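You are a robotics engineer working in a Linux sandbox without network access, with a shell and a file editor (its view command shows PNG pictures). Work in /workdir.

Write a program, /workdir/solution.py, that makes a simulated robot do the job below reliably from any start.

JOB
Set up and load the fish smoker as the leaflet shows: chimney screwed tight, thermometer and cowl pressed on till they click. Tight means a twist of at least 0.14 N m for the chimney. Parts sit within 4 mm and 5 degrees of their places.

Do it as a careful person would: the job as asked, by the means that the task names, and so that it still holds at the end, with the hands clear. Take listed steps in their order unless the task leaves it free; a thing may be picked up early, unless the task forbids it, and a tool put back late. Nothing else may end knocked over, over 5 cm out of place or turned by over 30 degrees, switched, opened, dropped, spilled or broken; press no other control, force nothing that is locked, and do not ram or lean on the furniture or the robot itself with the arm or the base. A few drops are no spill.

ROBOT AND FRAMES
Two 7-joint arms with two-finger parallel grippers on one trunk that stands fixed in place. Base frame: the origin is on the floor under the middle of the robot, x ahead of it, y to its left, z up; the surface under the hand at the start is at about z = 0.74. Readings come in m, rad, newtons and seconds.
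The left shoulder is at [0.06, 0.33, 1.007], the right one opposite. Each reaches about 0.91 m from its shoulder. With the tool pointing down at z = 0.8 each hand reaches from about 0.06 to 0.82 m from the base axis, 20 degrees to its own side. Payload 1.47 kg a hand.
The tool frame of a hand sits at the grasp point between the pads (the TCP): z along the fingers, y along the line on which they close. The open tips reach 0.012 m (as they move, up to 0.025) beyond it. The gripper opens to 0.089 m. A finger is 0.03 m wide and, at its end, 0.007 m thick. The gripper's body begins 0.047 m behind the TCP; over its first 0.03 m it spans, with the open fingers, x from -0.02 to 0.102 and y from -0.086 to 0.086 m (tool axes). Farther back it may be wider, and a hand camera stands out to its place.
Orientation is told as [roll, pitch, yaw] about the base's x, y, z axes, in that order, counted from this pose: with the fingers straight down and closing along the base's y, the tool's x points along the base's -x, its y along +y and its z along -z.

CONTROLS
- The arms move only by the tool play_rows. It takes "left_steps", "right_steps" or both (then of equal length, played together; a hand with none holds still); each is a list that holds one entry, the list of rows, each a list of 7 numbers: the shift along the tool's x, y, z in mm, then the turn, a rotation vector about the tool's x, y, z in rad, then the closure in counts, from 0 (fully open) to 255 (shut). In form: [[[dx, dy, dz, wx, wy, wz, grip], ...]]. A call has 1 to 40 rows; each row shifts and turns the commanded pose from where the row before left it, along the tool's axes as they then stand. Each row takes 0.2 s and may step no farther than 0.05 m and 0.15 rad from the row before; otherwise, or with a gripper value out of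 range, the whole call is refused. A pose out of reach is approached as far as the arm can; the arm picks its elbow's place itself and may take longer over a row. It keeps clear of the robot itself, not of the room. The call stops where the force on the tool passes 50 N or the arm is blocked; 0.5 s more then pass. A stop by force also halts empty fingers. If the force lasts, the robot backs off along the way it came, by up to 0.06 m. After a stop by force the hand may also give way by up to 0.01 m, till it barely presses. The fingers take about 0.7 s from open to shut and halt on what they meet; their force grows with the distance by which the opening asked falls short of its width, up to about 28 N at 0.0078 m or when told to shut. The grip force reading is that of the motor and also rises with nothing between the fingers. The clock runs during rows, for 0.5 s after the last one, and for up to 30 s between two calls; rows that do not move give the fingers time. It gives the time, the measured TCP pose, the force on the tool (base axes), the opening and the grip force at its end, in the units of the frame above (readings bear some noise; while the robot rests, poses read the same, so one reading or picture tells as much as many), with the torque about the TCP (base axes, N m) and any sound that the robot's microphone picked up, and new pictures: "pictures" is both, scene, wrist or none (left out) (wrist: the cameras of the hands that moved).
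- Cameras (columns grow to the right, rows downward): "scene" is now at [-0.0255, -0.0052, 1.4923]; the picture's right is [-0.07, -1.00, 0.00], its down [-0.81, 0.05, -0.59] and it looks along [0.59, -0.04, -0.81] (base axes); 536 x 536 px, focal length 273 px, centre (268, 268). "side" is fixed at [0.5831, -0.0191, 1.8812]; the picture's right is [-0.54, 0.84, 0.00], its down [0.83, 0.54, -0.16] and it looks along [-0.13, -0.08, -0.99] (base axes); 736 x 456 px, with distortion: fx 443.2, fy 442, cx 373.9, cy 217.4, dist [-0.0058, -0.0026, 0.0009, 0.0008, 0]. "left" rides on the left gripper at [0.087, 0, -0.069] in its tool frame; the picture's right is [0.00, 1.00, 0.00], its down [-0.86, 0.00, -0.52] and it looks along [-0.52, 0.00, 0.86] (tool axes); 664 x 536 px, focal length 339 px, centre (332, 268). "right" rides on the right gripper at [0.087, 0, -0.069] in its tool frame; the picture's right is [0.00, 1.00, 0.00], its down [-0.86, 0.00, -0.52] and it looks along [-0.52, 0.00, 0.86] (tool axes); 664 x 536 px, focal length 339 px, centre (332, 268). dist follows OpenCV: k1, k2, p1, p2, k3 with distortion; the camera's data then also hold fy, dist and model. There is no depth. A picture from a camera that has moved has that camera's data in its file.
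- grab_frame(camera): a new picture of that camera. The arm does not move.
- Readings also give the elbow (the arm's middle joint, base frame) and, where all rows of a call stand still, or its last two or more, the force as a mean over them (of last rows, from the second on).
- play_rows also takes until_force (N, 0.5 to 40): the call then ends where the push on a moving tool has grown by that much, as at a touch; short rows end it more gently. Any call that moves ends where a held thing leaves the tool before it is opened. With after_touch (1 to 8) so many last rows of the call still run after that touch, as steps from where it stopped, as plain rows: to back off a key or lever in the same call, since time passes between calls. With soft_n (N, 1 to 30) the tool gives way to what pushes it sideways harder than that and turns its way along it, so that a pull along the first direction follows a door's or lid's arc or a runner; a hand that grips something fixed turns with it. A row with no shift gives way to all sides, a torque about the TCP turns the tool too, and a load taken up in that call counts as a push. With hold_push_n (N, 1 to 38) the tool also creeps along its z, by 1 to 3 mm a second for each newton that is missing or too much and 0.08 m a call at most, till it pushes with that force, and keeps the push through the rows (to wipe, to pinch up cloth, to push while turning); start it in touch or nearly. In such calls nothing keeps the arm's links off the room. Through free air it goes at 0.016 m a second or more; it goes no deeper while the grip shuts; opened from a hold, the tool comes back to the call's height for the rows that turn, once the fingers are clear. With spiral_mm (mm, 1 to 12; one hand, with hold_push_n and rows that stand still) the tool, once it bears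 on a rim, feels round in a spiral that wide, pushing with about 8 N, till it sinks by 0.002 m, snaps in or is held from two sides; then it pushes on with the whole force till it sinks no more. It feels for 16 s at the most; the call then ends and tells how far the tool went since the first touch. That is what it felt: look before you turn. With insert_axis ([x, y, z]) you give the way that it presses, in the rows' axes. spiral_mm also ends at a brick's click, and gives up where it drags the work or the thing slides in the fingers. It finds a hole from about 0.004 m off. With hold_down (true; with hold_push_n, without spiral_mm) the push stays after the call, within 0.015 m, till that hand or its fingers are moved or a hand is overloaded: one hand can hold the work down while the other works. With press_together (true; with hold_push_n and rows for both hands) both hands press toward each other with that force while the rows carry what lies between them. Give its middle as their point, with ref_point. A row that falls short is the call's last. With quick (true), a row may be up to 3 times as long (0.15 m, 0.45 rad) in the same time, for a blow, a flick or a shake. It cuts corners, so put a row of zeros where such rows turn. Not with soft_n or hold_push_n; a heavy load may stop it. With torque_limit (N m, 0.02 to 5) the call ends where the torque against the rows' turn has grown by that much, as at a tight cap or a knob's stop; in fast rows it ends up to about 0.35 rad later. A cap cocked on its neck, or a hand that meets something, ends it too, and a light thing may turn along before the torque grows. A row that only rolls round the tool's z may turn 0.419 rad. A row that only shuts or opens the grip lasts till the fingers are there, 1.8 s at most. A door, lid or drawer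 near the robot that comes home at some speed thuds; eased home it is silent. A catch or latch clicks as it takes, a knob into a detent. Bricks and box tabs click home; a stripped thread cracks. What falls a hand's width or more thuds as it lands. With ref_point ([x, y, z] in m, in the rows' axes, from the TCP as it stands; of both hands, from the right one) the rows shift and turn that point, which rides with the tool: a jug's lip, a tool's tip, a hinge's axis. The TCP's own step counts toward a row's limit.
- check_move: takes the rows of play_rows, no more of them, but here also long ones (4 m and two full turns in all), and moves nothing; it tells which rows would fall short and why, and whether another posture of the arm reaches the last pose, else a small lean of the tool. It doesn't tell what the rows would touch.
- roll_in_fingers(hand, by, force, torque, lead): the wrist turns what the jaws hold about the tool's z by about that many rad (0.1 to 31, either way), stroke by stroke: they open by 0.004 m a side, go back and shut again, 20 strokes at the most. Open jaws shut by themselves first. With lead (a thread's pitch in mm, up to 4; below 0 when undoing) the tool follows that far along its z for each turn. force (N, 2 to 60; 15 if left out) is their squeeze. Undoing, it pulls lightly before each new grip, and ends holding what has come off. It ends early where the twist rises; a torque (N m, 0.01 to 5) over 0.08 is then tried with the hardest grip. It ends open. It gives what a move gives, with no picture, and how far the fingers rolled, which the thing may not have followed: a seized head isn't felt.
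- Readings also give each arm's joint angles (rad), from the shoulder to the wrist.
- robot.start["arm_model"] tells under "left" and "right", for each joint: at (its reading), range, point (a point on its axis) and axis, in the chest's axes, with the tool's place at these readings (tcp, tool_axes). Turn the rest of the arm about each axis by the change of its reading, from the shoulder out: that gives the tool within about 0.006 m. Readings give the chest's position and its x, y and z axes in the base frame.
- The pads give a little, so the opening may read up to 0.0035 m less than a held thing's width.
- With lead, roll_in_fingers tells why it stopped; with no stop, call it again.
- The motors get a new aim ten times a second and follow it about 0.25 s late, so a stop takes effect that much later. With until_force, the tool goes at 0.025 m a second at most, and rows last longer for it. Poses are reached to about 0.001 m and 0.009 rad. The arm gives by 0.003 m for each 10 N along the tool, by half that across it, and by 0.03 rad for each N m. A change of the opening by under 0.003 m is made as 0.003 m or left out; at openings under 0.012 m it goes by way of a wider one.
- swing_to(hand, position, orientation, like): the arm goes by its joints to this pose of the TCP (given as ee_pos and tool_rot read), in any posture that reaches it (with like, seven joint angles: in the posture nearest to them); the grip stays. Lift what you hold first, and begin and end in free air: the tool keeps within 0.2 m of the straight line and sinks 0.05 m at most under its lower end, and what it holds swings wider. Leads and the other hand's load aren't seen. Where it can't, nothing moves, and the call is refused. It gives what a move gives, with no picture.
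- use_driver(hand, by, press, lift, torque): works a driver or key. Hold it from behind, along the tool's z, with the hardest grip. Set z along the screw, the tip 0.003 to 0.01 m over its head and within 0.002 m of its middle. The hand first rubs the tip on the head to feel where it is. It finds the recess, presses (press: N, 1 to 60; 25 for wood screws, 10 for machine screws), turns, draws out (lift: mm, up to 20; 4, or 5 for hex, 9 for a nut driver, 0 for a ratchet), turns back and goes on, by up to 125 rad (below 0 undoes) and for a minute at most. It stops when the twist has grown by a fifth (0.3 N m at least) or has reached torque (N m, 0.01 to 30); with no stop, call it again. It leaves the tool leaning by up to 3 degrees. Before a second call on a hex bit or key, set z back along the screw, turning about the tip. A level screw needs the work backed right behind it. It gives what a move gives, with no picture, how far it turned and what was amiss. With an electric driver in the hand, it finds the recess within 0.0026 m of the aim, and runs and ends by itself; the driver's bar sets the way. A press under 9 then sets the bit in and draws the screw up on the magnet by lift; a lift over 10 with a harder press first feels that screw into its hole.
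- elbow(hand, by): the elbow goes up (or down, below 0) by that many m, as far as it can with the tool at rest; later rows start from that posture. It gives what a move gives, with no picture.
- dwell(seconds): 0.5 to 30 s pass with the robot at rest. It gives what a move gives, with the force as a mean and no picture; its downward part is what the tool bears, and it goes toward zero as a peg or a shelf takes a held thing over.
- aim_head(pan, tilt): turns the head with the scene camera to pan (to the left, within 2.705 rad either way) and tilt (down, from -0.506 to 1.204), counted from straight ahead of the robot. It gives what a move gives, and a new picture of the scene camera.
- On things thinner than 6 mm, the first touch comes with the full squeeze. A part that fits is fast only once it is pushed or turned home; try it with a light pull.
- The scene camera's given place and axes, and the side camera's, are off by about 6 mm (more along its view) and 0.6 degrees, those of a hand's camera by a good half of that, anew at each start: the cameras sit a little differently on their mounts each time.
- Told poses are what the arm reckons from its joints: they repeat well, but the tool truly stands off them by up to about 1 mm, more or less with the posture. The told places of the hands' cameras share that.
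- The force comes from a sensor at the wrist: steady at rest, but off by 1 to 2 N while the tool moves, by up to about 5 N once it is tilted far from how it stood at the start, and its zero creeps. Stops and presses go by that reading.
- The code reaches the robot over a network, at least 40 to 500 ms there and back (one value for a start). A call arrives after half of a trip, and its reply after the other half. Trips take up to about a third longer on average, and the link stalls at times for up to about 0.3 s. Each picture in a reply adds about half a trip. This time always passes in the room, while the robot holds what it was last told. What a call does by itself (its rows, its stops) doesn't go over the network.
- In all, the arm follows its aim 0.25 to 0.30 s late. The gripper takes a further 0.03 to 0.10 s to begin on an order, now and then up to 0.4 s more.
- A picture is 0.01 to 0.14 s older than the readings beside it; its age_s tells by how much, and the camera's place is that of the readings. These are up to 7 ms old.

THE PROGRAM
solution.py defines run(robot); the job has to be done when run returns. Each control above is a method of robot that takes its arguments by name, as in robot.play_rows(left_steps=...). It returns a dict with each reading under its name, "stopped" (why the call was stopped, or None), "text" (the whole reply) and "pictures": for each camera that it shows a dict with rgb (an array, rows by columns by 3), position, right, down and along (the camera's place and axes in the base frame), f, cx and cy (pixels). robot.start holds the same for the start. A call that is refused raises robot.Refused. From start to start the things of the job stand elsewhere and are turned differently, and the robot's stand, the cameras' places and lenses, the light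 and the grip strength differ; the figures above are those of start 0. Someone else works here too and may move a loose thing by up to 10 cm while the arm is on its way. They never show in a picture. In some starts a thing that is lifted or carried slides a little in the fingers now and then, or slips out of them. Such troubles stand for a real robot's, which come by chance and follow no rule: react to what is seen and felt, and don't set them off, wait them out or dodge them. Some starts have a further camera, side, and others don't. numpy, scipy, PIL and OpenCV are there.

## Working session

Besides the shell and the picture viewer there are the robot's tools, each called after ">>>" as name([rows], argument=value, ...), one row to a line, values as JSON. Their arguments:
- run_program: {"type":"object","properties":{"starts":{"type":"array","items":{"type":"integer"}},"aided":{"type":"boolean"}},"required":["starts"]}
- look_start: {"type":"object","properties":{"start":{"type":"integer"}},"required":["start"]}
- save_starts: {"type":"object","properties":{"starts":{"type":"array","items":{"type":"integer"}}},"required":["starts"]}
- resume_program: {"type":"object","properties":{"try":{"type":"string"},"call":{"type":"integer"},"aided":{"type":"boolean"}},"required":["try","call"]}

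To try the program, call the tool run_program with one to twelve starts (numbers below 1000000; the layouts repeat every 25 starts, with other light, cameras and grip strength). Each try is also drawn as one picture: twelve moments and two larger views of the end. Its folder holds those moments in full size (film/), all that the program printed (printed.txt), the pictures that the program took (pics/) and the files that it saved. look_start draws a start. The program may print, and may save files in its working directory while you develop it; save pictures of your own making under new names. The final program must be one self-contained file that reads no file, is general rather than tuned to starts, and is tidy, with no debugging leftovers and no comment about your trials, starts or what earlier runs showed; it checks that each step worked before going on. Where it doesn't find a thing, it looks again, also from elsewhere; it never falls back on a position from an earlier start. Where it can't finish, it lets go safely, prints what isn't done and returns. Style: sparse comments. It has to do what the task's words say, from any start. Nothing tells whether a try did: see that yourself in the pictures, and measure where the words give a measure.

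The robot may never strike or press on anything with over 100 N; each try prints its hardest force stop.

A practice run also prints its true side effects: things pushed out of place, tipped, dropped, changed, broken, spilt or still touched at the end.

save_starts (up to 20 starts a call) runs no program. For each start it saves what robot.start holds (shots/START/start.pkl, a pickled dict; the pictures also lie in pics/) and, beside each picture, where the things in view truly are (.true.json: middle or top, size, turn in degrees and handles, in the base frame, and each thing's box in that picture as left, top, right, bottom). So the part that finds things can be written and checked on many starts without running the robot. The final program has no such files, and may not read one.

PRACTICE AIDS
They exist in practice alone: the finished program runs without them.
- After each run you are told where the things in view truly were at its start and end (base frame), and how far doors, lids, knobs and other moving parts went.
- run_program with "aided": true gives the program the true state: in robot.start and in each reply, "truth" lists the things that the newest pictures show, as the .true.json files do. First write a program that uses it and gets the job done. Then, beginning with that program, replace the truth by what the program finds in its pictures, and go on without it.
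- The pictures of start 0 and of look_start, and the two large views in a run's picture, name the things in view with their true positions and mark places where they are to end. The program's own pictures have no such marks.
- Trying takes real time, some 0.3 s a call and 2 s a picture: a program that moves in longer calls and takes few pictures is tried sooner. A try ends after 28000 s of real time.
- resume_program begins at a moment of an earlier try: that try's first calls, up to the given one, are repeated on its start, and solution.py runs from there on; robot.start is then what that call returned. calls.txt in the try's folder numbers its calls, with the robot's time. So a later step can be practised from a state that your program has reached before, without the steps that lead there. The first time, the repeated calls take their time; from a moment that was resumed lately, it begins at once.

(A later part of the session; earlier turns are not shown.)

```bash
cd /workdir; cat src/00_head.py src/20_see.py src/25_search.py
```

```text
"""Sets up and loads the fish smoker. Lengths are in mm, poses are 4 x 4 matrices in the base frame."""
import contextlib
import itertools
import re
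from operator import itemgetter

import cv2
import numpy as np
from numpy.linalg import inv, norm
from scipy.optimize import linear_sum_assignment
from scipy.spatial.transform import Rotation

X, Y, Z = np.eye(3)
DOWN = np.diag([-1.0, 1.0, -1.0])
TABLE = 740.0
rad, first, second = np.radians, itemgetter(0), itemgetter(1)


class Trouble(Exception):
    """A step did not work and may be tried again."""


# ---------------------------------------------------------------- poses

def pose(p=(0, 0, 0), turn=(0, 0, 0)):
    T = np.eye(4)
    T[:3, :3] = turn if np.ndim(turn) == 2 else Rotation.from_rotvec(turn).as_matrix()
    T[:3, 3] = p
    return T


def flat(x, y, z, yaw=0.0):
    return pose((x, y, z), Z * yaw)


def apply(T, points):
    return np.asarray(points, float) @ T[:3, :3].T + T[:3, 3]


def shifted(T, by):
    return pose(by) @ T


def rotvec(R):
    return Rotation.from_matrix(R[..., :3, :3]).as_rotvec()


def unit(v):
    return np.asarray(v, float) / (norm(v, axis=-1, keepdims=True) + 1e-12)


def angle(a, b):
    return float(np.arccos(np.clip(unit(a) @ unit(b), -1, 1)))


def wrap(a):
    return (a + np.pi) % (2 * np.pi) - np.pi


def yaw_of(T):
    return float(np.arctan2(T[1, 0], T[0, 0]))


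def frame(p, z, y):
    """Pose at p with the given z axis and a y axis as near to y as can be."""
    z = unit(z)
    x = unit(np.cross(y, z))
    return pose(p, np.array([x, np.cross(z, x), z]).T)


def along(p, z):
    return frame(p, z, Y if abs(unit(z)[1]) < 0.9 else X)


def tool(p, yaw, lean=0.0):
    """Tool pose with the camera on the side that yaw points to; lean > 0 points the fingers that way."""
    return flat(*p, yaw + np.pi) @ pose(turn=Y * lean) @ pose(turn=DOWN)


def tip_reach(opening):
    """How far the finger tips stand beyond the TCP; they swing on 55 mm links."""
    return np.sqrt(55.0 ** 2 - (opening / 2 - 9.0) ** 2) - 30.0



# ---------------------------------------------------------------- shapes

def line(a, b, gap=5.0):
    """Edge samples: rows of a point and a direction."""
    a, b = np.array(a, float), np.array(b, float)
    n = max(2, int(norm(b - a) / gap))
    return np.c_[a + np.outer((np.arange(n) + 0.5) / n, b - a), np.tile(unit(b - a), (n, 1))]


def oblong(a, b, z, corner=0.0, gap=5.0, at=(0, 0)):
    sides = [line((corner - a, s * b, z), (a - corner, s * b, z), gap) for s in (1, -1)]
    sides += [line((s * a, corner - b, z), (s * a, b - corner, z), gap) for s in (1, -1)]
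    return np.vstack(sides) + [*at, 0, 0, 0, 0]


def uprights(a, b, low, high, gap=5.0):
    return mirrored(line((a, b, low), (a, b, high), gap))


def ring(r, z, n=24, at=(0, 0)):
    a = np.arange(n) * 2 * np.pi / n
    return np.c_[at[0] + r * np.cos(a), at[1] + r * np.sin(a), np.full(n, z), -np.sin(a), np.cos(a), np.zeros(n)]


def mirrored(edges):
    return np.vstack([edges * [x, y, 1, x, y, 1] for x in (1, -1) for y in (1, -1)])


def block(a, b, low, high, at=(0, 0)):
    return [[at[0] - a, at[1] - b, low], [at[0] + a, at[1] + b, high]]


def walls(a, b, thick, low, high):
    return ([block(a, thick / 2, low, high, (0, s * (b - thick / 2))) for s in (1, -1)]
            + [block(thick / 2, b, low, high, (s * (a - thick / 2), 0)) for s in (1, -1)])


class Shape:
    """Sharp edges to look for, blocks that fill the body, and marks at which a colour shows."""

    def __init__(self, edges, blocks, colour=None, marks=()):
        self.edges, self.colour, self.marks = np.vstack(edges), colour, np.array(marks, float)
        self.blocks = np.array(blocks, float)
        self.bounds = self.blocks[:, 0].min(0), self.blocks[:, 1].max(0)

    def skin(self):
        """Points on the edges of the blocks, as balls without size."""
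        points = np.vstack([grid(*[np.linspace(a, b, 2 + int((b - a) / 30)) for a, b in box.T]) for box in self.blocks])
        return np.c_[points, np.zeros(len(points))]

    def outline(self, eye):
        return self.edges

    def hides(self, points, eye):
        way = (eye - points + 1e-9)[:, None]
        t = [(side - points[:, None]) / way for side in (self.blocks[:, 0] + 0.4, self.blocks[:, 1] - 0.4)]
        enter, leave = np.minimum(*t).max(2), np.maximum(*t).min(2)
        return ((leave > enter) & (leave > 0) & (enter < 1)).any(1)

    def distance(self, points):
        out = np.maximum(self.blocks[:, 0] - points[..., None, :], points[..., None, :] - self.blocks[:, 1])
        return (norm(np.maximum(out, 0), axis=-1) + np.minimum(out.max(-1), 0)).min(-1)


class Round(Shape):
    """A turned part: stacked cylinders (radius, low, high) and circular edges (radius, height)."""

    def __init__(self, stack, rings, colour, marks):
        super().__init__([ring(r, z, int(8 + 1.3 * r)) for r, z in rings], [block(r, r, *z) for r, *z in stack], colour, marks)
        self.stack = np.array(stack, float)
        self.flanks = np.vstack([line((r, 0, low), (r, 0, high), 3) for r, low, high in stack if high - low > 3])

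    def skin(self):
        points = np.vstack([ring(r, z, 16)[:, :3] for r, *ends in self.stack for z in ends])
        return np.c_[points, np.zeros(len(points))]

    def outline(self, eye):
        r, z = self.flanks[:, 0], self.flanks[:, 2]
        spread = np.arccos(np.minimum(r / (norm(eye[:2]) + 1e-9), 1))
        sides = [np.arctan2(eye[1], eye[0]) + s * spread for s in (1, -1)]
        return np.vstack([self.edges] + [np.c_[r * np.cos(a), r * np.sin(a), z, self.flanks[:, 3:]] for a in sides])

    def hides(self, points, eye):
        steps = np.arange(1, 50, 1.5)[:, None]
        return (self.distance(points[:, None] + unit(eye - points)[:, None] * steps) < -0.3).any(1)

    def distance(self, points):
        r, z = norm(points[..., :2], axis=-1)[..., None], points[..., 2:]
        side, end = r - self.stack[:, 0], np.maximum(self.stack[:, 1] - z, z - self.stack[:, 2])
        return (np.hypot(np.maximum(side, 0), np.maximum(end, 0)) + np.minimum(np.maximum(side, end), 0)).min(-1)


# ---------------------------------------------------------------- pictures

def sample(image, pixels):
    flat_list = np.ascontiguousarray(pixels.reshape(len(pixels), -1, 2), np.float32)
    values = cv2.remap(image, flat_list, None, cv2.INTER_LINEAR, borderMode=cv2.BORDER_REPLICATE)
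    return values.reshape(pixels.shape[:-1] + image.shape[2:])


class View:
    """A picture, the camera's pose, the pixels that the gripper leaves free, and what it held (shape, pose)."""

    def __init__(self, picture, T, free=None, loads=()):
        self.rgb, self.T, self.f, self.loads = picture["rgb"], T, picture["f"], loads
        self.centre = np.array([picture["cx"], picture["cy"]]) - 0.5
        self.smooth = cv2.GaussianBlur(self.rgb.astype(np.float32), (0, 0), 0.7)
        self.free = np.ones(self.rgb.shape[:2], np.uint8) if free is None else free.copy()
        self.free[:4] = self.free[-4:] = self.free[:, :4] = self.free[:, -4:] = 0

    @property
    def eye(self):
        return self.T[:3, 3]

    def project(self, points):
        local = apply(inv(self.T), points)
        return np.clip(local[..., :2] / np.maximum(local[..., 2:], 1e-3), -9, 9) * self.f + self.centre

    def sees(self, pixels):
        return sample(self.free, pixels) > 0

    def trace(self, shape, T, others=()):
        """The shape's visible edge samples: points, pixels and normals in the picture."""
        eye = apply(inv(T), self.eye)
        edges = shape.outline(eye)
        points = apply(T, edges[:, :3])
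        pixels = self.project(points)
        tangent = self.project(apply(T, edges[:, :3] + edges[:, 3:])) - pixels
        seen = self.sees(pixels) & (norm(np.cross(edges[:, 3:], unit(eye - edges[:, :3])), axis=1) > 0.25)
        seen[seen] = ~shape.hides(edges[seen, :3], eye)
        for other, U in [*others, *[load for load in self.loads if load[0] is not shape]]:
            seen[seen] = ~other.hides(apply(inv(U), points[seen]), apply(inv(U), self.eye))
        return edges[seen, :3], pixels[seen], unit(tangent[seen, ::-1] * [-1, 1])

    def contrast(self, pixels, normals, reach):
        """Edge strength across each sample, in half pixels from -reach to reach."""
        across = np.arange(-reach - 0.5, reach + 0.6, 0.5)[:, None, None] * normals[:, None, None]
        aside = np.array([-2.0, -1, 0, 1, 2])[:, None] * (normals[:, ::-1] * [-1, 1])[:, None, None]
        strip = sample(self.smooth, pixels[:, None, None] + across + aside)
        profile = strip.mean(2)
        slant = norm(strip[:, 1:-1, 3] - strip[:, 1:-1, 1], axis=2) / 2
        return np.maximum(norm(profile[:, 2:] - profile[:, :-2], axis=2) - slant, 0) / np.sqrt(3)

    def slopes(self, T, points, normals):
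        """Pixels that the samples move along their normals for each mm and degree that the shape moves."""
        to_camera = inv(self.T) @ T
        local = apply(to_camera, points)
        rate = np.c_[normals, -np.sum(normals * local[:, :2], 1) / local[:, 2]] * self.f / local[:, 2:]
        rate = rate @ to_camera[:3, :3]
        return np.c_[rate, np.cross(points, rate) * rad(1)]


def nudged(T, step):
    return T @ pose(step[:3], rad(step[3:]))


def gather(views, shape, T, pivot, reach, others):
    slopes, strength = [np.zeros((0, 6))], [np.zeros((0, 4 * reach + 1))]
    for view in views:
        points, pixels, normals = view.trace(shape, T @ inv(pivot), others)
        if len(points):
            slopes.append(view.slopes(T, apply(inv(pivot), points), normals))
            strength.append(view.contrast(pixels, normals, reach))
    return np.vstack(slopes), np.vstack(strength)


def peaks(strength, width):
    """Offset in pixels and weight of the edge nearest to each sample."""
    offsets = (np.arange(strength.shape[1]) - strength.shape[1] // 2)[1:-1] / 2
    a, b, c = strength[:, :-2], strength[:, 1:-1], strength[:, 2:]
    merit = ((b >= a) & (b > c)) * b / (b + 5) * np.exp(-0.5 * (offsets / width) ** 2)
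    at = np.arange(len(b)), merit.argmax(1)
    return offsets[at[1]] + 0.25 * (a - c)[at] / np.minimum((a - 2 * b + c)[at], -1e-6), merit[at]


def search(slopes, strength, spread):
    """The step within the spread that lays most samples on edges."""
    rng = np.random.default_rng(0)
    merit, middle = (strength / (strength + 6)).astype(np.float32), strength.shape[1] // 2
    rows = np.arange(len(merit)) * merit.shape[1]
    steps = rng.uniform(-1, 1, (2500, 6)) * spread
    steps[0] = 0
    for blur, keep, scatter in ((3, 40, 0.22), (2, 25, 0.12), (1, 12, 0.06), (0.5, 5, 0.03), (0.5, 1, 0)):
        soft = cv2.GaussianBlur(merit, (15, 1), blur).ravel()
        at = np.clip(np.rint(2 * steps @ slopes.T) + middle, 0, 2 * middle).astype(int)
        best = steps[np.argsort(-soft[rows + at].sum(1))[:keep]]
        steps = np.vstack([best, np.repeat(best, 30, 0) + rng.normal(0, scatter, (30 * keep, 6)) * spread])
        steps = np.clip(steps, -1.2 * spread, 1.2 * spread)
    return best[0]


def fit(views, shape, T, spread, others=(), pivot=np.eye(4)):
    """Lays the shape's edges on those in the pictures. The spread tells how far the guess may be off, in mm
    and degrees along the axes of the pivot. Gives the pose and the share of the edges that were found."""
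    spread, start = np.array(spread, float), T @ pivot
    slopes, _ = gather(views, shape, start, pivot, 1, others)
    if len(slopes) < 12:
        return T, 0.0
    reach = int(np.clip(np.percentile(norm(slopes * spread, axis=1), 90) * 1.3 + 2, 3, 45))
    slopes, strength = gather(views, shape, start, pivot, reach, others)
    some = slice(None, None, 1 + len(slopes) // 700)
    total = search(slopes[some], strength[some], spread)
    for width in (1.6, 1.2, 0.9, 0.9):
        slopes, strength = gather(views, shape, nudged(start, total), pivot, 4, others)
        if len(slopes) < 12:
            return T, 0.0
        offsets, merit = peaks(strength, width)
        step, stiff = np.zeros(6), 0.1 / (spread + 1e-4) ** 2
        for _ in range(4):
            weighted = slopes.T * merit / (1 + ((offsets - slopes @ step) / 0.6) ** 2)
            step = np.linalg.solve(weighted @ slopes + np.diag(stiff), weighted @ offsets - stiff * total)
        total = total + step
    return nudged(start, total) @ inv(pivot), float(merit.mean())


# ---------------------------------------------------------------- searching

BINS = 12


def edge_maps(smooth, tolerance):
    """For each direction, how near a clean edge of that direction is to each pixel."""
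    gx, gy = [cv2.Sobel(smooth, -1, *d) / 4 for d in ((1, 0), (0, 1))]
    xx, xy, yy = [cv2.GaussianBlur(cv2.transform(g, np.full((1, 3), 1 / 3)), (0, 0), 0.8)
                  for g in (gx * gx, gx * gy, gy * gy)]
    strength, twice = np.hypot(xx - yy, 2 * xy) ** 0.5, np.arctan2(2 * xy, xx - yy)
    strength = strength ** 2 / (strength ** 2 + 50)
    disc = cv2.getStructuringElement(cv2.MORPH_ELLIPSE, (2 * (tolerance // 2) + 1,) * 2)
    maps = np.array([cv2.GaussianBlur(cv2.dilate(strength * np.maximum(np.cos(twice - a), 0) ** 4, disc), (0, 0),
                                      0.4 * tolerance) for a in np.arange(BINS, dtype=np.float32) * 2 * np.pi / BINS])
    return maps - maps.mean(0)


def bins(normals):
    return np.rint(np.arctan2(normals[..., 1], normals[..., 0]) / np.pi * BINS).astype(int) % BINS


def directions(n):
    z, a = 1 - (2 * np.arange(n) + 1) / n, np.arange(n) * np.pi * (3 - 5 ** 0.5)
    return np.c_[np.sqrt(1 - z * z) * np.cos(a), np.sqrt(1 - z * z) * np.sin(a), z]


def grid(*axes):
    return np.stack(np.meshgrid(*axes, indexing="ij"), -1).reshape(-1, len(axes))


def summits(scores, keep, apart):
    """Row and column of the highest places that lie well apart."""
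    scores, found = scores.astype(np.float32), []
    for _ in range(keep):
        found.append(np.unravel_index(scores.argmax(), scores.shape))
        cv2.circle(scores, (int(found[-1][1]), int(found[-1][0])), int(apart), -9, -1)
    return found


class Atlas:
    """The pictures redrawn as seen from straight above, on any level."""
    CELL, RIM = 3.0, 100

    def __init__(self, views):
        self.views, self.layers = views, {}
        self.fine = np.dstack(np.meshgrid(np.arange(180, 930, self.CELL / 2), np.arange(-720, 560, self.CELL / 2)))
        self.places = self.fine[::2, ::2]

    def layer(self, z, colour=None):
        """The share of a colour, or the edge maps, in per cent and with an empty rim all round."""
        z = round(z / 8) * 8
        if (z, colour) not in self.layers:
            total, count = 0, 0.3
            for view in self.views:
                pixels = view.project(np.dstack([self.fine, np.full(self.fine.shape[:2], z)]))
                image, seen = sample(view.smooth, pixels), view.sees(pixels)
                maps, seen = colour(image)[None] if colour else edge_maps(image, 3), seen[::2, ::2]
                total, count = total + maps[:, ::2, ::2] * seen, count + seen
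            self.layers[z, colour] = np.pad(np.rint(100 * total / count).astype(np.int8), [(0, 0)] + [(self.RIM,) * 2] * 2)
        return self.layers[z, colour]

    def guess_upright(self, shape, z, keep):
        """The likeliest poses of a part that stands on the given level."""
        edges = shape.edges[np.abs(shape.edges[:, 5]) < 0.1]
        edges = edges[~shape.hides(edges[:, :3], 500 * Z)]
        edges = edges[::1 + len(edges) // 110]
        rows, columns = self.places.shape[:2]

        def total(T, points, colour, kinds):
            cells = np.rint(apply(T, points)[:, :2] / self.CELL).astype(int) + self.RIM
            return sum((self.layer(z + up, colour)[k, y:y + rows, x:x + columns]
                        for (x, y), up, k in zip(cells, points[:, 2], kinds)), np.zeros(1, np.int16)) / (100 * len(points))

        best, yaws = np.full((rows, columns), -9.0), np.zeros((rows, columns))
        for yaw in np.arange(-np.pi, np.pi, min(0.1, 4 / norm(edges[:, :2], axis=1).max())):
            T = flat(0, 0, 0, yaw)
            score = total(T, edges[:, :3], None, bins(apply(T, np.cross(edges[:, 3:], Z))))
            if shape.colour:
                score += 0.15 * total(T, shape.marks, shape.colour, itertools.repeat(0))
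            yaws[score > best], best = yaw, np.maximum(best, score)
        return [flat(*self.places[at], z, yaws[at]) for at in summits(best, keep, 7)]

    def blobs(self, colour, size, levels, allowed):
        """Places of patches of a colour and size, within what is allowed on each level."""
        images = [self.layer(z, colour)[0, self.RIM:-self.RIM, self.RIM:-self.RIM] / 100 for z in levels]
        patches = np.array([cv2.GaussianBlur(image, (0, 0), size / 12) - cv2.GaussianBlur(image, (0, 0), size / 4.25)
                            for image in images]) * allowed
        best, level = patches.max(0), np.take(levels, patches.argmax(0))
        return [np.r_[self.places[at], level[at]] for at in summits(best, 5, 9) if best[at] > max(0.1, 0.6 * best.max())]


def tint(views, colour, points):
    """How much of the colour shows at the points."""
    shares = [colour(sample(view.smooth, pixels))[view.sees(pixels)] for view in views for pixels in [view.project(points)]]
    return float(np.concatenate([*shares, [0]]).mean())


def ramp(value, low, high):
    return np.clip((value - low) / (high - low), 0, 1)


def colourless(rgb):
    return ramp(np.abs(rgb[..., 0] - rgb[..., 2]) / (rgb[..., 1] + 30), 0.3, 0.15)


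def black(rgb):
    return colourless(rgb) * ramp(rgb[..., 1], 100, 60)


def steel(rgb):
    return colourless(rgb) * ramp(rgb[..., 1], 60, 100)


def brass(rgb):
    return ramp((rgb[..., 1] - rgb[..., 2]) / (rgb[..., 0] + 10), 0.3, 0.45)


def wood(rgb):
    return ramp((rgb[..., 0] - rgb[..., 2]) / (rgb[..., 0] + 10), 0.12, 0.28)


def orange(rgb):
    return ramp((rgb[..., 0] - rgb[..., 1]) / (rgb[..., 0] + 10), 0.1, 0.25)


def guess_shifts(views, shape, poses, centre, reach):
    """Shifts each pose to where it best suits the edges round the centre; gives them with the likeliest first."""
    shifts = grid(*[np.arange(-(r // 3), r // 3 + 1) * 3.0 for r in reach])
    scores, count = np.zeros((len(poses), len(shifts))), np.zeros((len(poses), 1))
    for view in views:
        if not view.sees(view.project(centre[None]))[0]:
            continue
        scale = view.f / norm(view.eye - centre)
        low, high = [np.maximum(view.project(centre) + s * scale, 0).astype(int) for s in (-90, 90)]
        window = np.s_[low[1]:high[1], low[0]:high[0]]
        maps = edge_maps(view.smooth[window], int(np.ceil(2 * scale))) * view.free[window]
        moves = view.project(centre + shifts) - view.project(centre) - low
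        for i, T in enumerate(poses):
            _, pixels, normals = view.trace(shape, T)
            at = np.clip(np.rint(pixels[:, None] + moves).astype(int), 0, np.array(maps.shape[:0:-1]) - 1)
            scores[i] += maps[bins(normals)[:, None], at[..., 1], at[..., 0]].sum(0)
            count[i] += len(pixels)
    scores /= np.sqrt((count + 1) * (count.mean() + 1))
    return [shifted(poses[i], shifts[scores[i].argmax()]) for i in np.argsort(-scores.max(1))]


def guess_askew(views, shape, start):
    """The likeliest poses of a part that fell from the start and may have come to rest on the edge of something."""
    rng, fall = np.random.default_rng(0), (start[2, 3] - TABLE) / 2
    middle, spread = start[:3, 3] - fall * Z, np.array([90, 90, fall + 10, 35, 35, 25])
    edges = shape.edges[~shape.hides(shape.edges[:, :3], 500 * Z)]
    edges = edges[::1 + len(edges) // 70]
    steps = rng.uniform(-1, 1, (30000, 6)) * spread
    for tolerance, keep, scatter in ((13, 500, 0.12), (9, 200, 0.07), (5, 100, 0.04), (3, 3, 0)):
        turns = Rotation.from_rotvec(rad(steps[:, 3:])).as_matrix() @ start[:3, :3]
        points = edges[:, :3] @ turns.transpose(0, 2, 1) + middle + steps[:, None, :3]
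        ahead, scores = points + edges[:, 3:] @ turns.transpose(0, 2, 1), 0
        for view in views:
            pixels = view.project(points)
            x, y = np.moveaxis(np.clip(np.rint(pixels).astype(int), 0, np.array(view.free.shape[::-1]) - 1), 2, 0)
            normals = (view.project(ahead) - pixels)[..., ::-1] * [-1, 1]
            scores = scores + (edge_maps(view.smooth, tolerance) * view.free)[bins(normals), y, x].sum(1)
        best = np.argsort(-scores)[:keep]
        found = [pose(middle + steps[i, :3], turns[i]) for i in best]
        steps = np.repeat(steps[best], 20, 0) + rng.normal(0, scatter, (20 * keep, 6)) * spread
    return found
```

```bash
cd /workdir; cat src/30_gripper.py src/35_arm.py src/40_parts.py
```

```text
# ---------------------------------------------------------------- the gripper

MOUNT = frame((86.7, 0, -69.4), (-0.5166, 0, 0.8562), (-0.8562, 0, -0.5166))
FINGER_EDGES = np.vstack([
    line((11, 54.85, 8), (11, 54.87, -5), 1.4), line((11, 55.9, -9), (11, 55.97, -27), 1.5),
    line((15.54, 47, 10.93), (15.54, 51.5, 10.93), 0.7), line((11, 44.35, 11.64), (-9, 44.38, 11.64), 1.5),
    line((-14.36, 44.34, 6), (-14.36, 44.34, -23), 1.5), line((12.2, 65.24, -39.8), (12.2, 62.08, -36.6), 0.55)])
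FINGERS = Shape([FINGER_EDGES, FINGER_EDGES * [1, -1, 1, 1, -1, 1]], [block(1, 1, -200, -199)])


def find_mount(pictures):
    """Where the camera truly sits on the gripper, from the outline of the open fingers."""
    view = View({**pictures[0], "rgb": np.max([p["rgb"] for p in pictures], axis=0)}, MOUNT)
    T, _ = fit([view], FINGERS, np.eye(4), [6, 6, 15, 0.1, 0.1, 0.7], pivot=MOUNT)
    return inv(T) @ MOUNT


def gripper_balls(opening):
    """Balls (x, y, z, radius) that fill the gripper and the wrist."""
    y, z = opening / 2, tip_reach(opening)
    elbow = np.array([np.interp(opening, (5, 36, 89), v) for v in ((47, 60, 78), (-40, -50, -68))])
    heel = np.array([y + 27, z - 60])
    finger = [(x, y + 4, z - 4, 4) for x in (-12.5, -6, 0, 6, 12.5)]
    finger += [(x, y + 5.5, z - back, 5.5) for x in (-11, 0, 11) for back in (12, 20, 28, 36)]
    finger += [(x, *at, 8) for x in (-8, 8) for at in ((y + 11, z - 48), heel, (heel + elbow) / 2, elbow)]
    body = [(0, side, -72, 24) for side in (-28, 0, 28)] + [(4, side, -100, 32) for side in (-24, 24)]
    body += [(0, 0, -back, r) for back, r in ((135, 46), (170, 42), (205, 45), (247, 56))]
    body += [(-44, side, -back, 17) for side in (-8, 8) for back in (98, 116)] + [(93, 0, -86, 24), (62, 0, -110, 16)]
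    return np.vstack([finger, np.array(finger) * [1, -1, 1, 1], body])


class Balls(Shape):
    def __init__(self, balls):
        self.balls = balls
        self.bounds = (balls[:, :3] - balls[:, 3:]).min(0), (balls[:, :3] + balls[:, 3:]).max(0)

    def hides(self, points, eye):
        way = (eye - points)[:, None]
        out = self.balls[:, :3] - points[:, None]
        t = np.clip((out * way).sum(2) / (way * way).sum(2), 0, 1)
        return (norm(out - t[..., None] * way, axis=2) < self.balls[:, 3] + 1).any(1)

    def distance(self, points):
        return (norm(points[..., None, :] - self.balls[:, :3], axis=-1) - self.balls[:, 3]).min(-1)


def free_pixels(picture, mount, opening):
    free = np.ones(picture["rgb"].shape[:2], np.uint8)
    balls = gripper_balls(opening)[:50]
    for (x, y, z), r in zip(apply(inv(mount), balls[:, :3]), balls[:, 3]):
        if z > 2 * r:
            middle = (int(picture["cx"] + picture["f"] * x / z), int(picture["cy"] + picture["f"] * y / z))
            cv2.circle(free, middle, int(picture["f"] * (r + 1.5) / z), 0, -1)
    free[-36:] = 0
    return free


def clearance(poses, balls, things):
    """For each pose, how far the balls stay from the table and the things (shape, pose); big balls keep a margin."""
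    poses = np.array(poses).reshape(-1, 4, 4)
    points = np.einsum("nij,bj->nbi", poses[:, :3, :3], balls[:, :3]) + poses[:, None, :3, 3]
    room = points[..., 2] - TABLE
    for shape, T in things:
        local = apply(inv(T), points)
        near = norm(np.maximum(np.maximum(shape.bounds[0] - local, local - shape.bounds[1]), 0), axis=2) < balls[:, 3] + 25
        room[near] = np.minimum(room[near], shape.distance(local[near]))
    return (room - balls[:, 3] - np.clip(balls[:, 3] - 6, 0, 4)).min(1)

# ---------------------------------------------------------------- arms

OUT_OF_REACH = "out of reach"


class Chain:
    """Kinematics of one arm, for many poses at a time."""
    HOME = np.array([0, -0.2, 0, 2.0, 0, 1.3, 0])

    def __init__(self, model, chest):
        self.at = np.array(model["at"])
        self.limits = np.array(model["range"])
        self.axes = unit(np.array(model["axis"]) @ chest[:3, :3].T)
        self.points = apply(chest, np.array(model["point"]) * 1000)
        self.tcp = chest @ frame(np.array(model["tcp"]) * 1000, model["tool_axes"][2], model["tool_axes"][1])
        self.shoulder = self.points[0]

    def forward(self, q):
        R, t = np.tile(np.eye(3), (len(q), 1, 1)), np.zeros((len(q), 3))
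        axes, points = [], []
        for a, p, d in zip(self.axes, self.points, (q - self.at).T):
            axes.append(R @ a)
            points.append(R @ p + t)
            K = np.cross(np.eye(3), a)
            R = R @ (np.eye(3) + np.sin(d)[:, None, None] * K + (1 - np.cos(d))[:, None, None] * (K @ K))
            t = points[-1] - R @ p
        return R @ self.tcp[:3, :3], R @ self.tcp[:3, 3] + t, np.stack(axes, 1), np.stack(points, 1)

    def solve(self, poses):
        """Joint angles with the elbow up, and a cost that is infinite out of reach."""
        poses = np.array(poses).reshape(-1, 4, 4)
        q = np.tile(self.HOME, (len(poses), 1))
        out = poses[:, :3, 3] - 250 * poses[:, :3, 2] - self.shoulder
        q[:, 0] = np.arctan2(out[:, 1], out[:, 0]) * self.axes[0, 2]
        R = self.forward(q)[0]
        twist = Rotation.from_matrix(R.transpose(0, 2, 1) @ poses[:, :3, :3]).as_quat()
        q[:, 6] = wrap(2 * np.arctan2(twist[:, 2], twist[:, 3])) * np.sign(self.axes[6] @ self.tcp[:3, 2])
        free = [0, 1, 3, 4, 5, 6]
        for _ in range(30):
            R, p, axes, points = self.forward(q)
            miss = np.c_[(poses[:, :3, 3] - p) / 300, rotvec(poses[:, :3, :3] @ R.transpose(0, 2, 1))]
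            J = np.concatenate([np.cross(axes, p[:, None] - points) / 300, axes], 2)[:, free]
            step = np.linalg.solve(J @ J.transpose(0, 2, 1) + 1e-3 * np.eye(6), J @ miss[..., None])[..., 0]
            q[:, free] += step * np.minimum(1, 0.4 / (norm(step, axis=1, keepdims=True) + 1e-9))
            q[:, 3] = np.maximum(q[:, 3], 0.45)
        q[:, 6] = wrap(q[:, 6])
        room = np.minimum(q - self.limits[:, 0], self.limits[:, 1] - q).min(1)
        cost = (10 * np.maximum(1.2 - q[:, 3], 0) ** 2 + 3 * np.maximum(0.8 - room, 0)
                + 3 * np.maximum(0.55 - q[:, 5], 0) + 0.5 * np.maximum(np.abs(q[:, 4]) - 0.9, 0))
        bad = (norm(miss, axis=1) > 0.003) | (q[:, 3] < 0.56) | (room < 0.25) | (q[:, 5] < 0.08)
        return q, np.where(bad, np.inf, cost)


class Hand:
    def __init__(self, robot, state, name):
        self.robot, self.state, self.name = robot, state, name
        chest = pose(np.array(state["chest position"]) * 1000, np.array(state["chest axes"]).T)
        self.chain = Chain(state["arm_model"][name], chest)
        self.side = 1 if name == "left" else -1
        self.rest = tool((300, self.side * 440, 1080), 0)
        self.grip, self.mount = 0, None
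        self.load = self.origin = self.width = None

    def read(self, what):
        return np.array(self.state[f"{self.name}_{what}"])

    @property
    def pose(self):
        return pose(self.read("ee_pos") * 1000, Rotation.from_euler("xyz", self.read("tool_rot")).as_matrix() @ DOWN)

    @property
    def opening(self):
        return float(self.read("opening")) * 1000

    def pads(self):
        """An upright frame between the finger tips, with y along the line on which they close."""
        return frame(apply(self.pose, Z * (tip_reach(self.opening) - 8)), Z, self.pose[:3, 1])

    def call(self, control, **arguments):
        try:
            reply = getattr(self.robot, control)(**arguments)
        except self.robot.Refused as refusal:
            raise Trouble(f"{control} was refused: {refusal}") from refusal
        self.state.update(reply)
        self.state["sounds"] |= set(re.findall(r"\w+", str(reply.get("heard", ""))))
        return reply["stopped"] or OUT_OF_REACH * (OUT_OF_REACH in reply["text"])

    def rows(self, goals, step=40.0, spin=0.14):
        rows, T = [], self.pose
        for goal in goals:
            way, turn = goal[:3, 3] - T[:3, 3], rotvec(inv(T) @ goal)
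            n = int(max(1, np.ceil(norm(way) / step), np.ceil(norm(turn) / spin)))
            for i in range(n):
                R = (T @ pose(turn=turn * i / n))[:3, :3]
                rows.append([*map(float, R.T @ way / n), *map(float, turn / n), self.grip])
            T = goal
        return rows

    def still(self, n):
        return [[0, 0, 0, 0, 0, 0, self.grip] for _ in range(n)]

    def play(self, rows, **how):
        for i in range(0, len(rows), 40):
            stopped = self.call("play_rows", pictures="none", **{self.name + "_steps": [rows[i:i + 40]]}, **how)
            if stopped:
                return stopped

    def move(self, *goals, slack=6):
        """Goes through the goals; where a row falls a little short in free air, it goes on from there."""
        for _ in range(3):
            stopped = self.play(self.rows(goals) + self.still(2))
            gaps = [norm(self.pose[:3, 3] - T[:3, 3]) + 20 * norm(rotvec(inv(T) @ self.pose)) for T in goals]
            if gaps[-1] > 3 and norm(self.read("force")) > 12:
                stopped = stopped or "it has met something"
            if stopped not in (None, OUT_OF_REACH) or gaps[-1] < 3 or min(gaps) > 20:
                break
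            goals = goals[min(np.argmin(gaps) + 1, len(goals) - 1):]
        if stopped not in (None, OUT_OF_REACH) or gaps[-1] > slack:
            raise Trouble(f"the {self.name} hand was held up: {stopped or OUT_OF_REACH}")

    def follow(self, path):
        """Goes along a path through free air in stretches, raising the elbow wherever it has sunk aside."""
        for stretch in np.array_split(path, 1 + len(path) // 9):
            self.move(*stretch)
            if self.sag() > 70:
                self.call("elbow", hand=self.name, by=0.3)

    def feel(self, goal, force, step, **how):
        """Goes toward the goal till it touches something; gives the way that is left."""
        self.play(self.rows([goal], step) + self.still(1), until_force=force, **how)
        return norm(goal[:3, 3] - self.pose[:3, 3])

    def open(self, width):
        self.grip = int(np.clip((88.9 - width) / 0.35, 0, 255))
        self.play(self.still(3))

    def shut(self):
        self.grip = 255
        self.play(self.still(4))

    def holds(self):
        return self.opening > max(self.width - 3, 1.5)

    def swing(self, T):
        self.call("swing_to", hand=self.name, position=(T[:3, 3] / 1000).tolist(), like=self.chain.solve(T)[0][0].tolist(),
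                  orientation=Rotation.from_matrix(T[:3, :3] @ DOWN).as_euler("xyz").tolist())

    def sag(self):
        """How far the elbow is from the place that the plans count on."""
        elbows = self.chain.forward(np.array([self.read("joint angles"), self.chain.solve(self.pose)[0][0]]))[3][:, 3]
        return norm(elbows[0] - elbows[1])

    def twisted(self):
        return self.sag() > 110 or abs(self.read("joint angles")[6] - self.chain.solve(self.pose)[0][0, 6]) > 1.5

    def picture(self):
        return self.robot.grab_frame(camera=self.name)["pictures"][self.name], self.pose

    def view(self, picture, T):
        loads = [(self.load.shape, self.load.pose)] if self.load else []
        return View(picture, T @ self.mount, free_pixels(picture, self.mount, self.opening), loads)

    def look(self):
        return self.view(*self.picture())


# ---------------------------------------------------------------- the parts

STANDING, SEATED, ASKEW = (8, 8, 3, 1, 1, 5), (4, 4, 2, 0.6, 0.6, 2), (8, 8, 8, 8, 8, 5)


def corners(a, b):
    return [(x * a, y * b) for x in (1, -1) for y in (1, -1)]


def rod_shape(fish):
    ends = [line((0, y, z), (1.8, y, z), 0.45) for y, z in ((66.9, 3.7), (66.9, -3.8), (10.4, 24.6), (10.8, 3.9))]
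    ends += [line((2.2, 57.5, 3.7), (2.2, 66, 3.7), 1.6), line((2.2, 12, 3.7), (2.2, 19, 3.7), 2.3)]
    return Shape([*TAB_EDGES, mirrored(np.vstack(ends)), *[oblong(5.2, 1.1, 4.6, 0.4, 1.2, (0, y)) for y in (55, -55)]],
                 [*TAB.blocks, *fish, *[block(5.3, 1.15, -4.8, 4.7, (0, y)) for y in (55, -55)]],
                 black, grid([0], (-6, 0, 6), (9, 14, 19)))


BOX = Shape([oblong(119, 79, 54.7, 2), oblong(107, 67, 45, 2, 8),
             *[oblong(30.3, 35.3, 14.7, 1, 4, (x, 0)) for x in (31, -31)],
             mirrored(np.vstack([line((63, 36, 37.4), (75, 36, 37.4), 3), line((62, 37, 37.4), (62, 50, 37.4), 3),
                                 line((65, 56.2, 47), (80, 56.2, 47), 3), line((81, 40, 47), (81, 55, 47), 3)]))],
            [*walls(119, 79, 3, 0, 54.7), *walls(119, 79, 12, 0, 45), block(119, 79, 0, 7),
             *[block(9.5, 10.1, 0, 37.4, at) for at in corners(71.5, 46.1)]])
PAN = Shape([oblong(24.8, 29.7, 22, 4, 3), oblong(23.8, 28.7, 22, 4, 3), oblong(24.8, 29.7, 0.5, 4, 6)],
            [block(24.8, 29.7, 0, 22)], wood, grid((-15, 0, 15), (-20, 0, 20), [20]))
PLATE = Shape([oblong(74.8, 49.8, 8.2, 3, 4), oblong(72.2, 47.4, 2.9, 5), oblong(19.7, 2.85, 25.8, 0.5, 2),
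               uprights(19.7, 2.85, 8, 25, 3)],
              [block(74.8, 49.8, 0, 2.7), *walls(74.8, 49.8, 1, 0, 8.2), block(19.7, 2.85, 0, 25.8)])
SLOTS = [flat(x, 0, 103) for x in range(-80, 81, 32)]
NOTCH = np.vstack([line((4.75, 58.3, 110), (4.75, 63, 110), 2), line((3.25, 58.3, 99), (3.25, 58.3, 106), 2),
                   line((0, 58.3, 99), (3, 58.3, 99)), line((5, 58.3, 110), (16, 58.3, 110))])
CHAMBER = Shape([oblong(113, 73, 135, 1, 4), oblong(110, 70, 135, 1, 8), oblong(110, 70, 0, 1, 5),
                 uprights(113, 73, 12, 133, 8), uprights(110, 70, 2, 85, 5),
                 *[mirrored(NOTCH) + [slot[0, 3], 0, 0, 0, 0, 0] for slot in SLOTS]],
                [*walls(113, 73, 3, 0, 135), *[block(110, 2.35, 89, 99, (0, y)) for y in (60.65, -60.65)],
                 *[block(7.5, 29.5, 100, 114, (x, 0)) for x in (120.5, -120.5)]])
TAB_EDGES = oblong(2.85, 10.4, 24.6, 1, 2), uprights(2.85, 10.4, 6, 22, 3)
TAB = Shape([*TAB_EDGES, *[mirrored(line((2.2, 1, z), (2.2, 19, z), 3)) for z in (3.7, -3.8)]],
            [block(2.3, 67, -3.9, 3.8), block(2.9, 10.6, 0, 24.8)])
SPRATS = rod_shape([block(8, 15, -80, 8, (0, y)) for y in (32, -32)])
SALMON = rod_shape([block(7, 13, -73, 7, (0, y)) for y in (34, -34)])
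HOOKS = [flat(41 * x, 0, 98) for x in np.arange(6) - 2.5]
STAND = Shape([*[line((-124, y, 103.6), (124, y, 103.6)) for y in (58, 63, -58, -63)],
               oblong(141, 166, 12.3, 12, 8, (0, -85))],
              [*[block(124.6, 2.5, 84, 94, (0, y)) for y in (60.5, -60.5)],
               *[block(3, 6, 0, 98, at) for at in corners(121.6, 60.5)],
               *(np.array(walls(140, 165, 6, 0, 12.3)) - 85 * Y), block(140, 165, 0, 4, (0, -85))],
              black, grid([hook[0, 3] for hook in HOOKS], (-6, 6), [116]))
PORT, COLLAR = (-64, 0), (68, 0)
LID = Shape([oblong(115, 75, 8.6, 2), oblong(8.8, 34.8, 37.6, 2, 3), ring(7.9, 21.3, 24, PORT), ring(3.9, 21.3, 16, PORT),
             ring(12.3, 18.3, 36, COLLAR), ring(9.1, 17.3, 24, COLLAR)],
            [block(115, 75, 0, 8.6), block(8.7, 34.5, 24, 39), block(7, 7, 0, 21, PORT), block(10, 10, 0, 17, COLLAR)])
BOARD = Shape([oblong(100, 30, 12, 3), ring(9, 46, 20, (-68, 0))], [block(100, 30, 0, 12), block(9, 9, 0, 46, (-68, 0))],
              wood, grid(range(-92, 93, 23), (-23, 23), [12]))
LEAFLET = Shape([oblong(100, 330, 290)], [block(100, 330, -50, 290, (100, 0))])
WALL = Shape([oblong(900, 100, 900)], [block(900, 100, 0, 900)])
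CHIMNEY = Round([(16.8, -26, -10), (14, -10, 12), (18, 12, 16), (14, 16, 26)],
                [(16.8, -26), (16.8, -10), (18, 12), (18, 16), (14, 26), (10, 26), (13.5, -26)],
                black, grid((-8, 8), (-8, 8), (-20, 0, 20)))
THERMOMETER = Round([(18.7, 8, 21.5), (2, -22, 8)], [(17.3, 8), (18.7, 9.3), (18.7, 20.5), (17.1, 22), (1.5, 22), (2, -22)],
                    steel, grid((-11, 0, 11), (-11, 0, 11), [15]))
COWL = Round([(18.7, -14.5, -2), (12, -2, 4), (21, 4, 7), (12, 7, 10), (4, 10, 13)],
             [(18.7, -14.5), (18.7, -2), (21, 4), (21, 7)], brass, grid((-11, 0, 11), (-11, 0, 11), (-8, 5)))


class Grip:
    """A tool pose in a part's frame. The pads' middle line meets the point `at`, `bite` from their tips;
    they come down with a `gap` to either side."""

    def __init__(self, at, yaw, lean, width, bite, gap=5.0, floor=-np.inf, roll=0, cost=0.0):
        T = tool(at, rad(yaw), rad(lean)) @ flat(0, 0, 0, rad(roll))
        T[2, 3] = max(at[2], floor + bite * np.cos(rad(lean)) + 16 * abs(np.sin(rad(lean))))
        self.pose = T @ pose(Z * (bite - tip_reach(width)))
        self.width, self.wide, self.bite, self.cost = width, width + 2 * gap, bite, cost + 5 - gap


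class Held:
    """The grip that a hand has on its load."""

    def __init__(self, hand):
        self.pose, self.width = inv(hand.load.local), hand.opening


def grips(at, yaws, leans, *shape, cost=0.0, **limits):
    return [Grip(at, yaw, lean, *shape, cost=cost + abs(lean) / 60 + (lean < 0) / 2, **limits) for yaw in yaws for lean in leans]


AROUND, LEANS = range(0, 360, 15), (0, 15, 25, 35, 45, 55, -15, -30)
PAN_GRIPS = [g for side, yaws, width in ((X, (0, 180), 59.4), (Y, (90, 270), 49.6)) for off in (0, 14, -14) for gap in (5, 3)
             for g in grips(off * side + 17 * Z, yaws, LEANS[:5], width, 6, gap, floor=9.5, cost=abs(off) / 7)]
PLATE_GRIPS = grips((0, 0, 17), (0, 180), LEANS, 8, 9, floor=6)
CHAMBER_GRIPS = [g for y in (71.5, -71.5) for g in grips((0, y, 125), (0, 180), LEANS[:3], 3, 10, floor=114)]
ROD_GRIPS = grips((0, 0, 18), (90, 270), LEANS, 6, 7.5)
# A rod that lies flat is taken by the edges of its tab, with the corners of the pads.
ROD_SPARES = [Grip((side * x, 0, z), yaw, side * ahead * lean, 20.8, 0, 4, cost=1) for yaw, ahead in ((0, 1), (180, -1))
              for side in (1, -1) for lean, x, z in ((15, -3, 11), (30, -11, 6), (45, -8.6, 6), (60, -5.5, 6.5), (90, 2, 22))]
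LID_GRIPS = grips((0, 0, 31), (90, 270), LEANS, 17.4, 12, floor=13)
CHIMNEY_GRIPS = grips((0, 0, 21), AROUND, (0,), 28, 4)
# Leaning forward would put the camera over the dial, from where the stem's slant does not show.
THERMOMETER_GRIPS = [g for bite, gap in ((7, 5), (4, 3)) for g in grips((0, 0, 15), AROUND, (0, -15, -30, -45), 38, bite, gap)]
COWL_GRIPS = [g for bite, gap in ((10, 5), (6, 3)) for g in grips((0, 0, 5.5), AROUND, (0, 15, 30, -15, -30), 42, bite, gap)]
CHIMNEY_HOLDS = [Grip((0, 0, -18), yaw, lean, 33.6, bite, gap, cost=(10 - bite) / 8)
                 for yaw in AROUND for lean in range(75, 301, 15) for bite, gap in ((10, 5), (5, 5), (5, 3))]
THERMOMETER_HOLDS = [Grip((0, 0, z), yaw, lean, 4, 9, cost=-z / 20) for yaw in AROUND for lean in range(90, 271, 15)
                     for z in (-8, -12, -16) if z + 15.5 * abs(np.sin(rad(lean))) - 9 * np.cos(rad(lean)) < 4]
COWL_HOLDS = [Grip((0, 0, -12), yaw, lean, 37.4, 7) for yaw in AROUND for lean in range(90, 271, 15)]


def any_grips(shape):
    """Grips that only move a turned part: from any side across its widest band, or from end to end."""
    (radius, *band), low, high = max(shape.stack, key=first), shape.bounds[0][2], shape.bounds[1][2]
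    across = [Grip(Z * np.mean(band), yaw, lean, 2 * radius, bite, gap, cost=1)
              for yaw in AROUND for lean in range(0, 360, 15) for bite, gap in ((7, 5), (4, 3))]
    return across + [Grip(Z * (low + high) / 2, yaw, 90, high - low, bite, gap, roll=roll, cost=1.5)
                     for yaw in AROUND for roll in (90, -90) for bite, gap in ((7, 5), (4, 3))]


class Part:
    """A thing of the job. Its pose is kept relative to what carries it: a hand, another part, or the table.
    Its seat is the `place` on its `base`. The `grips` can seat it, the `holds` pass it to the other hand, the `spares`
    only move it. It waits `floor` above the table, enters its seat from `rise` above it (or from there and one of the `slants`
    aside), is measured last at `near`, should come to `rest` so high above it, and is lifted again if it stays `proud`."""

    def __init__(self, name, shape, base=None, place=None, grips=(), holds=(), spares=(), turns=2, floor=0, rise=0,
                 near=15, rest=0, proud=3, slants=(), spread=STANDING):
        self.name, self.shape, self.base, self.place, self.grips, self.holds = name, shape, base, place, grips, holds
        self.floor, self.rise, self.near, self.rest, self.proud = floor, rise, near, rest, proud
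        self.slants, self.spread = slants, spread
        self.round = isinstance(shape, Round)
        self.spares = any_grips(shape) if self.round else spares
        self.core = pose() if self.round else pose(14 * Z)
        self.turns = [flat(0, 0, 0, 2 * np.pi * i / turns) for i in range(turns)]
        self.on = self.local = self.fell = None
        self.done, self.setbacks, self.failed = False, 0, []

    @property
    def pose(self):
        return self.local if self.on is None else self.on.pose @ self.local

    @property
    def centre(self):
        return (self.pose @ self.core)[:3, 3]

    @property
    def seat(self):
        return self.place if self.base is None else self.base.pose @ self.place

    @contextlib.contextmanager
    def bound_for(self, place, base):
        """Lets a free place stand in for the seat; any grip will do for that."""
        kept = self.place, self.base, self.grips, self.holds
        self.place, self.base, self.grips, self.holds = place, base, [*self.grips, *self.holds, *self.spares], ()
        try:
            yield
        finally:
            self.place, self.base, self.grips, self.holds = kept

    def above(self, height, aside=0.0):
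        return shifted(self.seat @ pose(aside * X), height * Z)

    def set(self, T, on):
        self.on, self.local = on, T if on is None else inv(on.pose) @ T

    def fasten(self):
        self.on, self.local, self.done = self.base, self.place, True

    def level(self):
        """Sets a seated part upright at its known height."""
        if self.base:
            self.base.level()
        self.set(flat(*self.pose[:2, 3], self.seat[2, 3] if self.base else TABLE, yaw_of(self.pose)), self.on)

    def balls(self, T):
        skin = self.shape.skin()
        return np.c_[apply(T, skin[:, :3]), skin[:, 3]]

    def misfit(self):
        """How far the part is beside its seat, how far its highest corner is raised, and how far it is turned."""
        off = inv(self.seat) @ self.pose
        raised = apply(off, [(*at, 0) for at in corners(*self.shape.bounds[1][:2])])[:, 2].max()
        return norm(off[:2, 3]), raised, np.degrees(norm(rotvec(off)))


@contextlib.contextmanager
def foreseen(parts):
    """Lets the parts stand in their seats for the sake of a plan."""
    stood = [(part, part.on, part.local) for part in parts]
    for part in parts:
        part.on, part.local = part.base, part.place
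    try:
        yield
    finally:
        for part, on, local in stood:
            part.on, part.local = on, local
```

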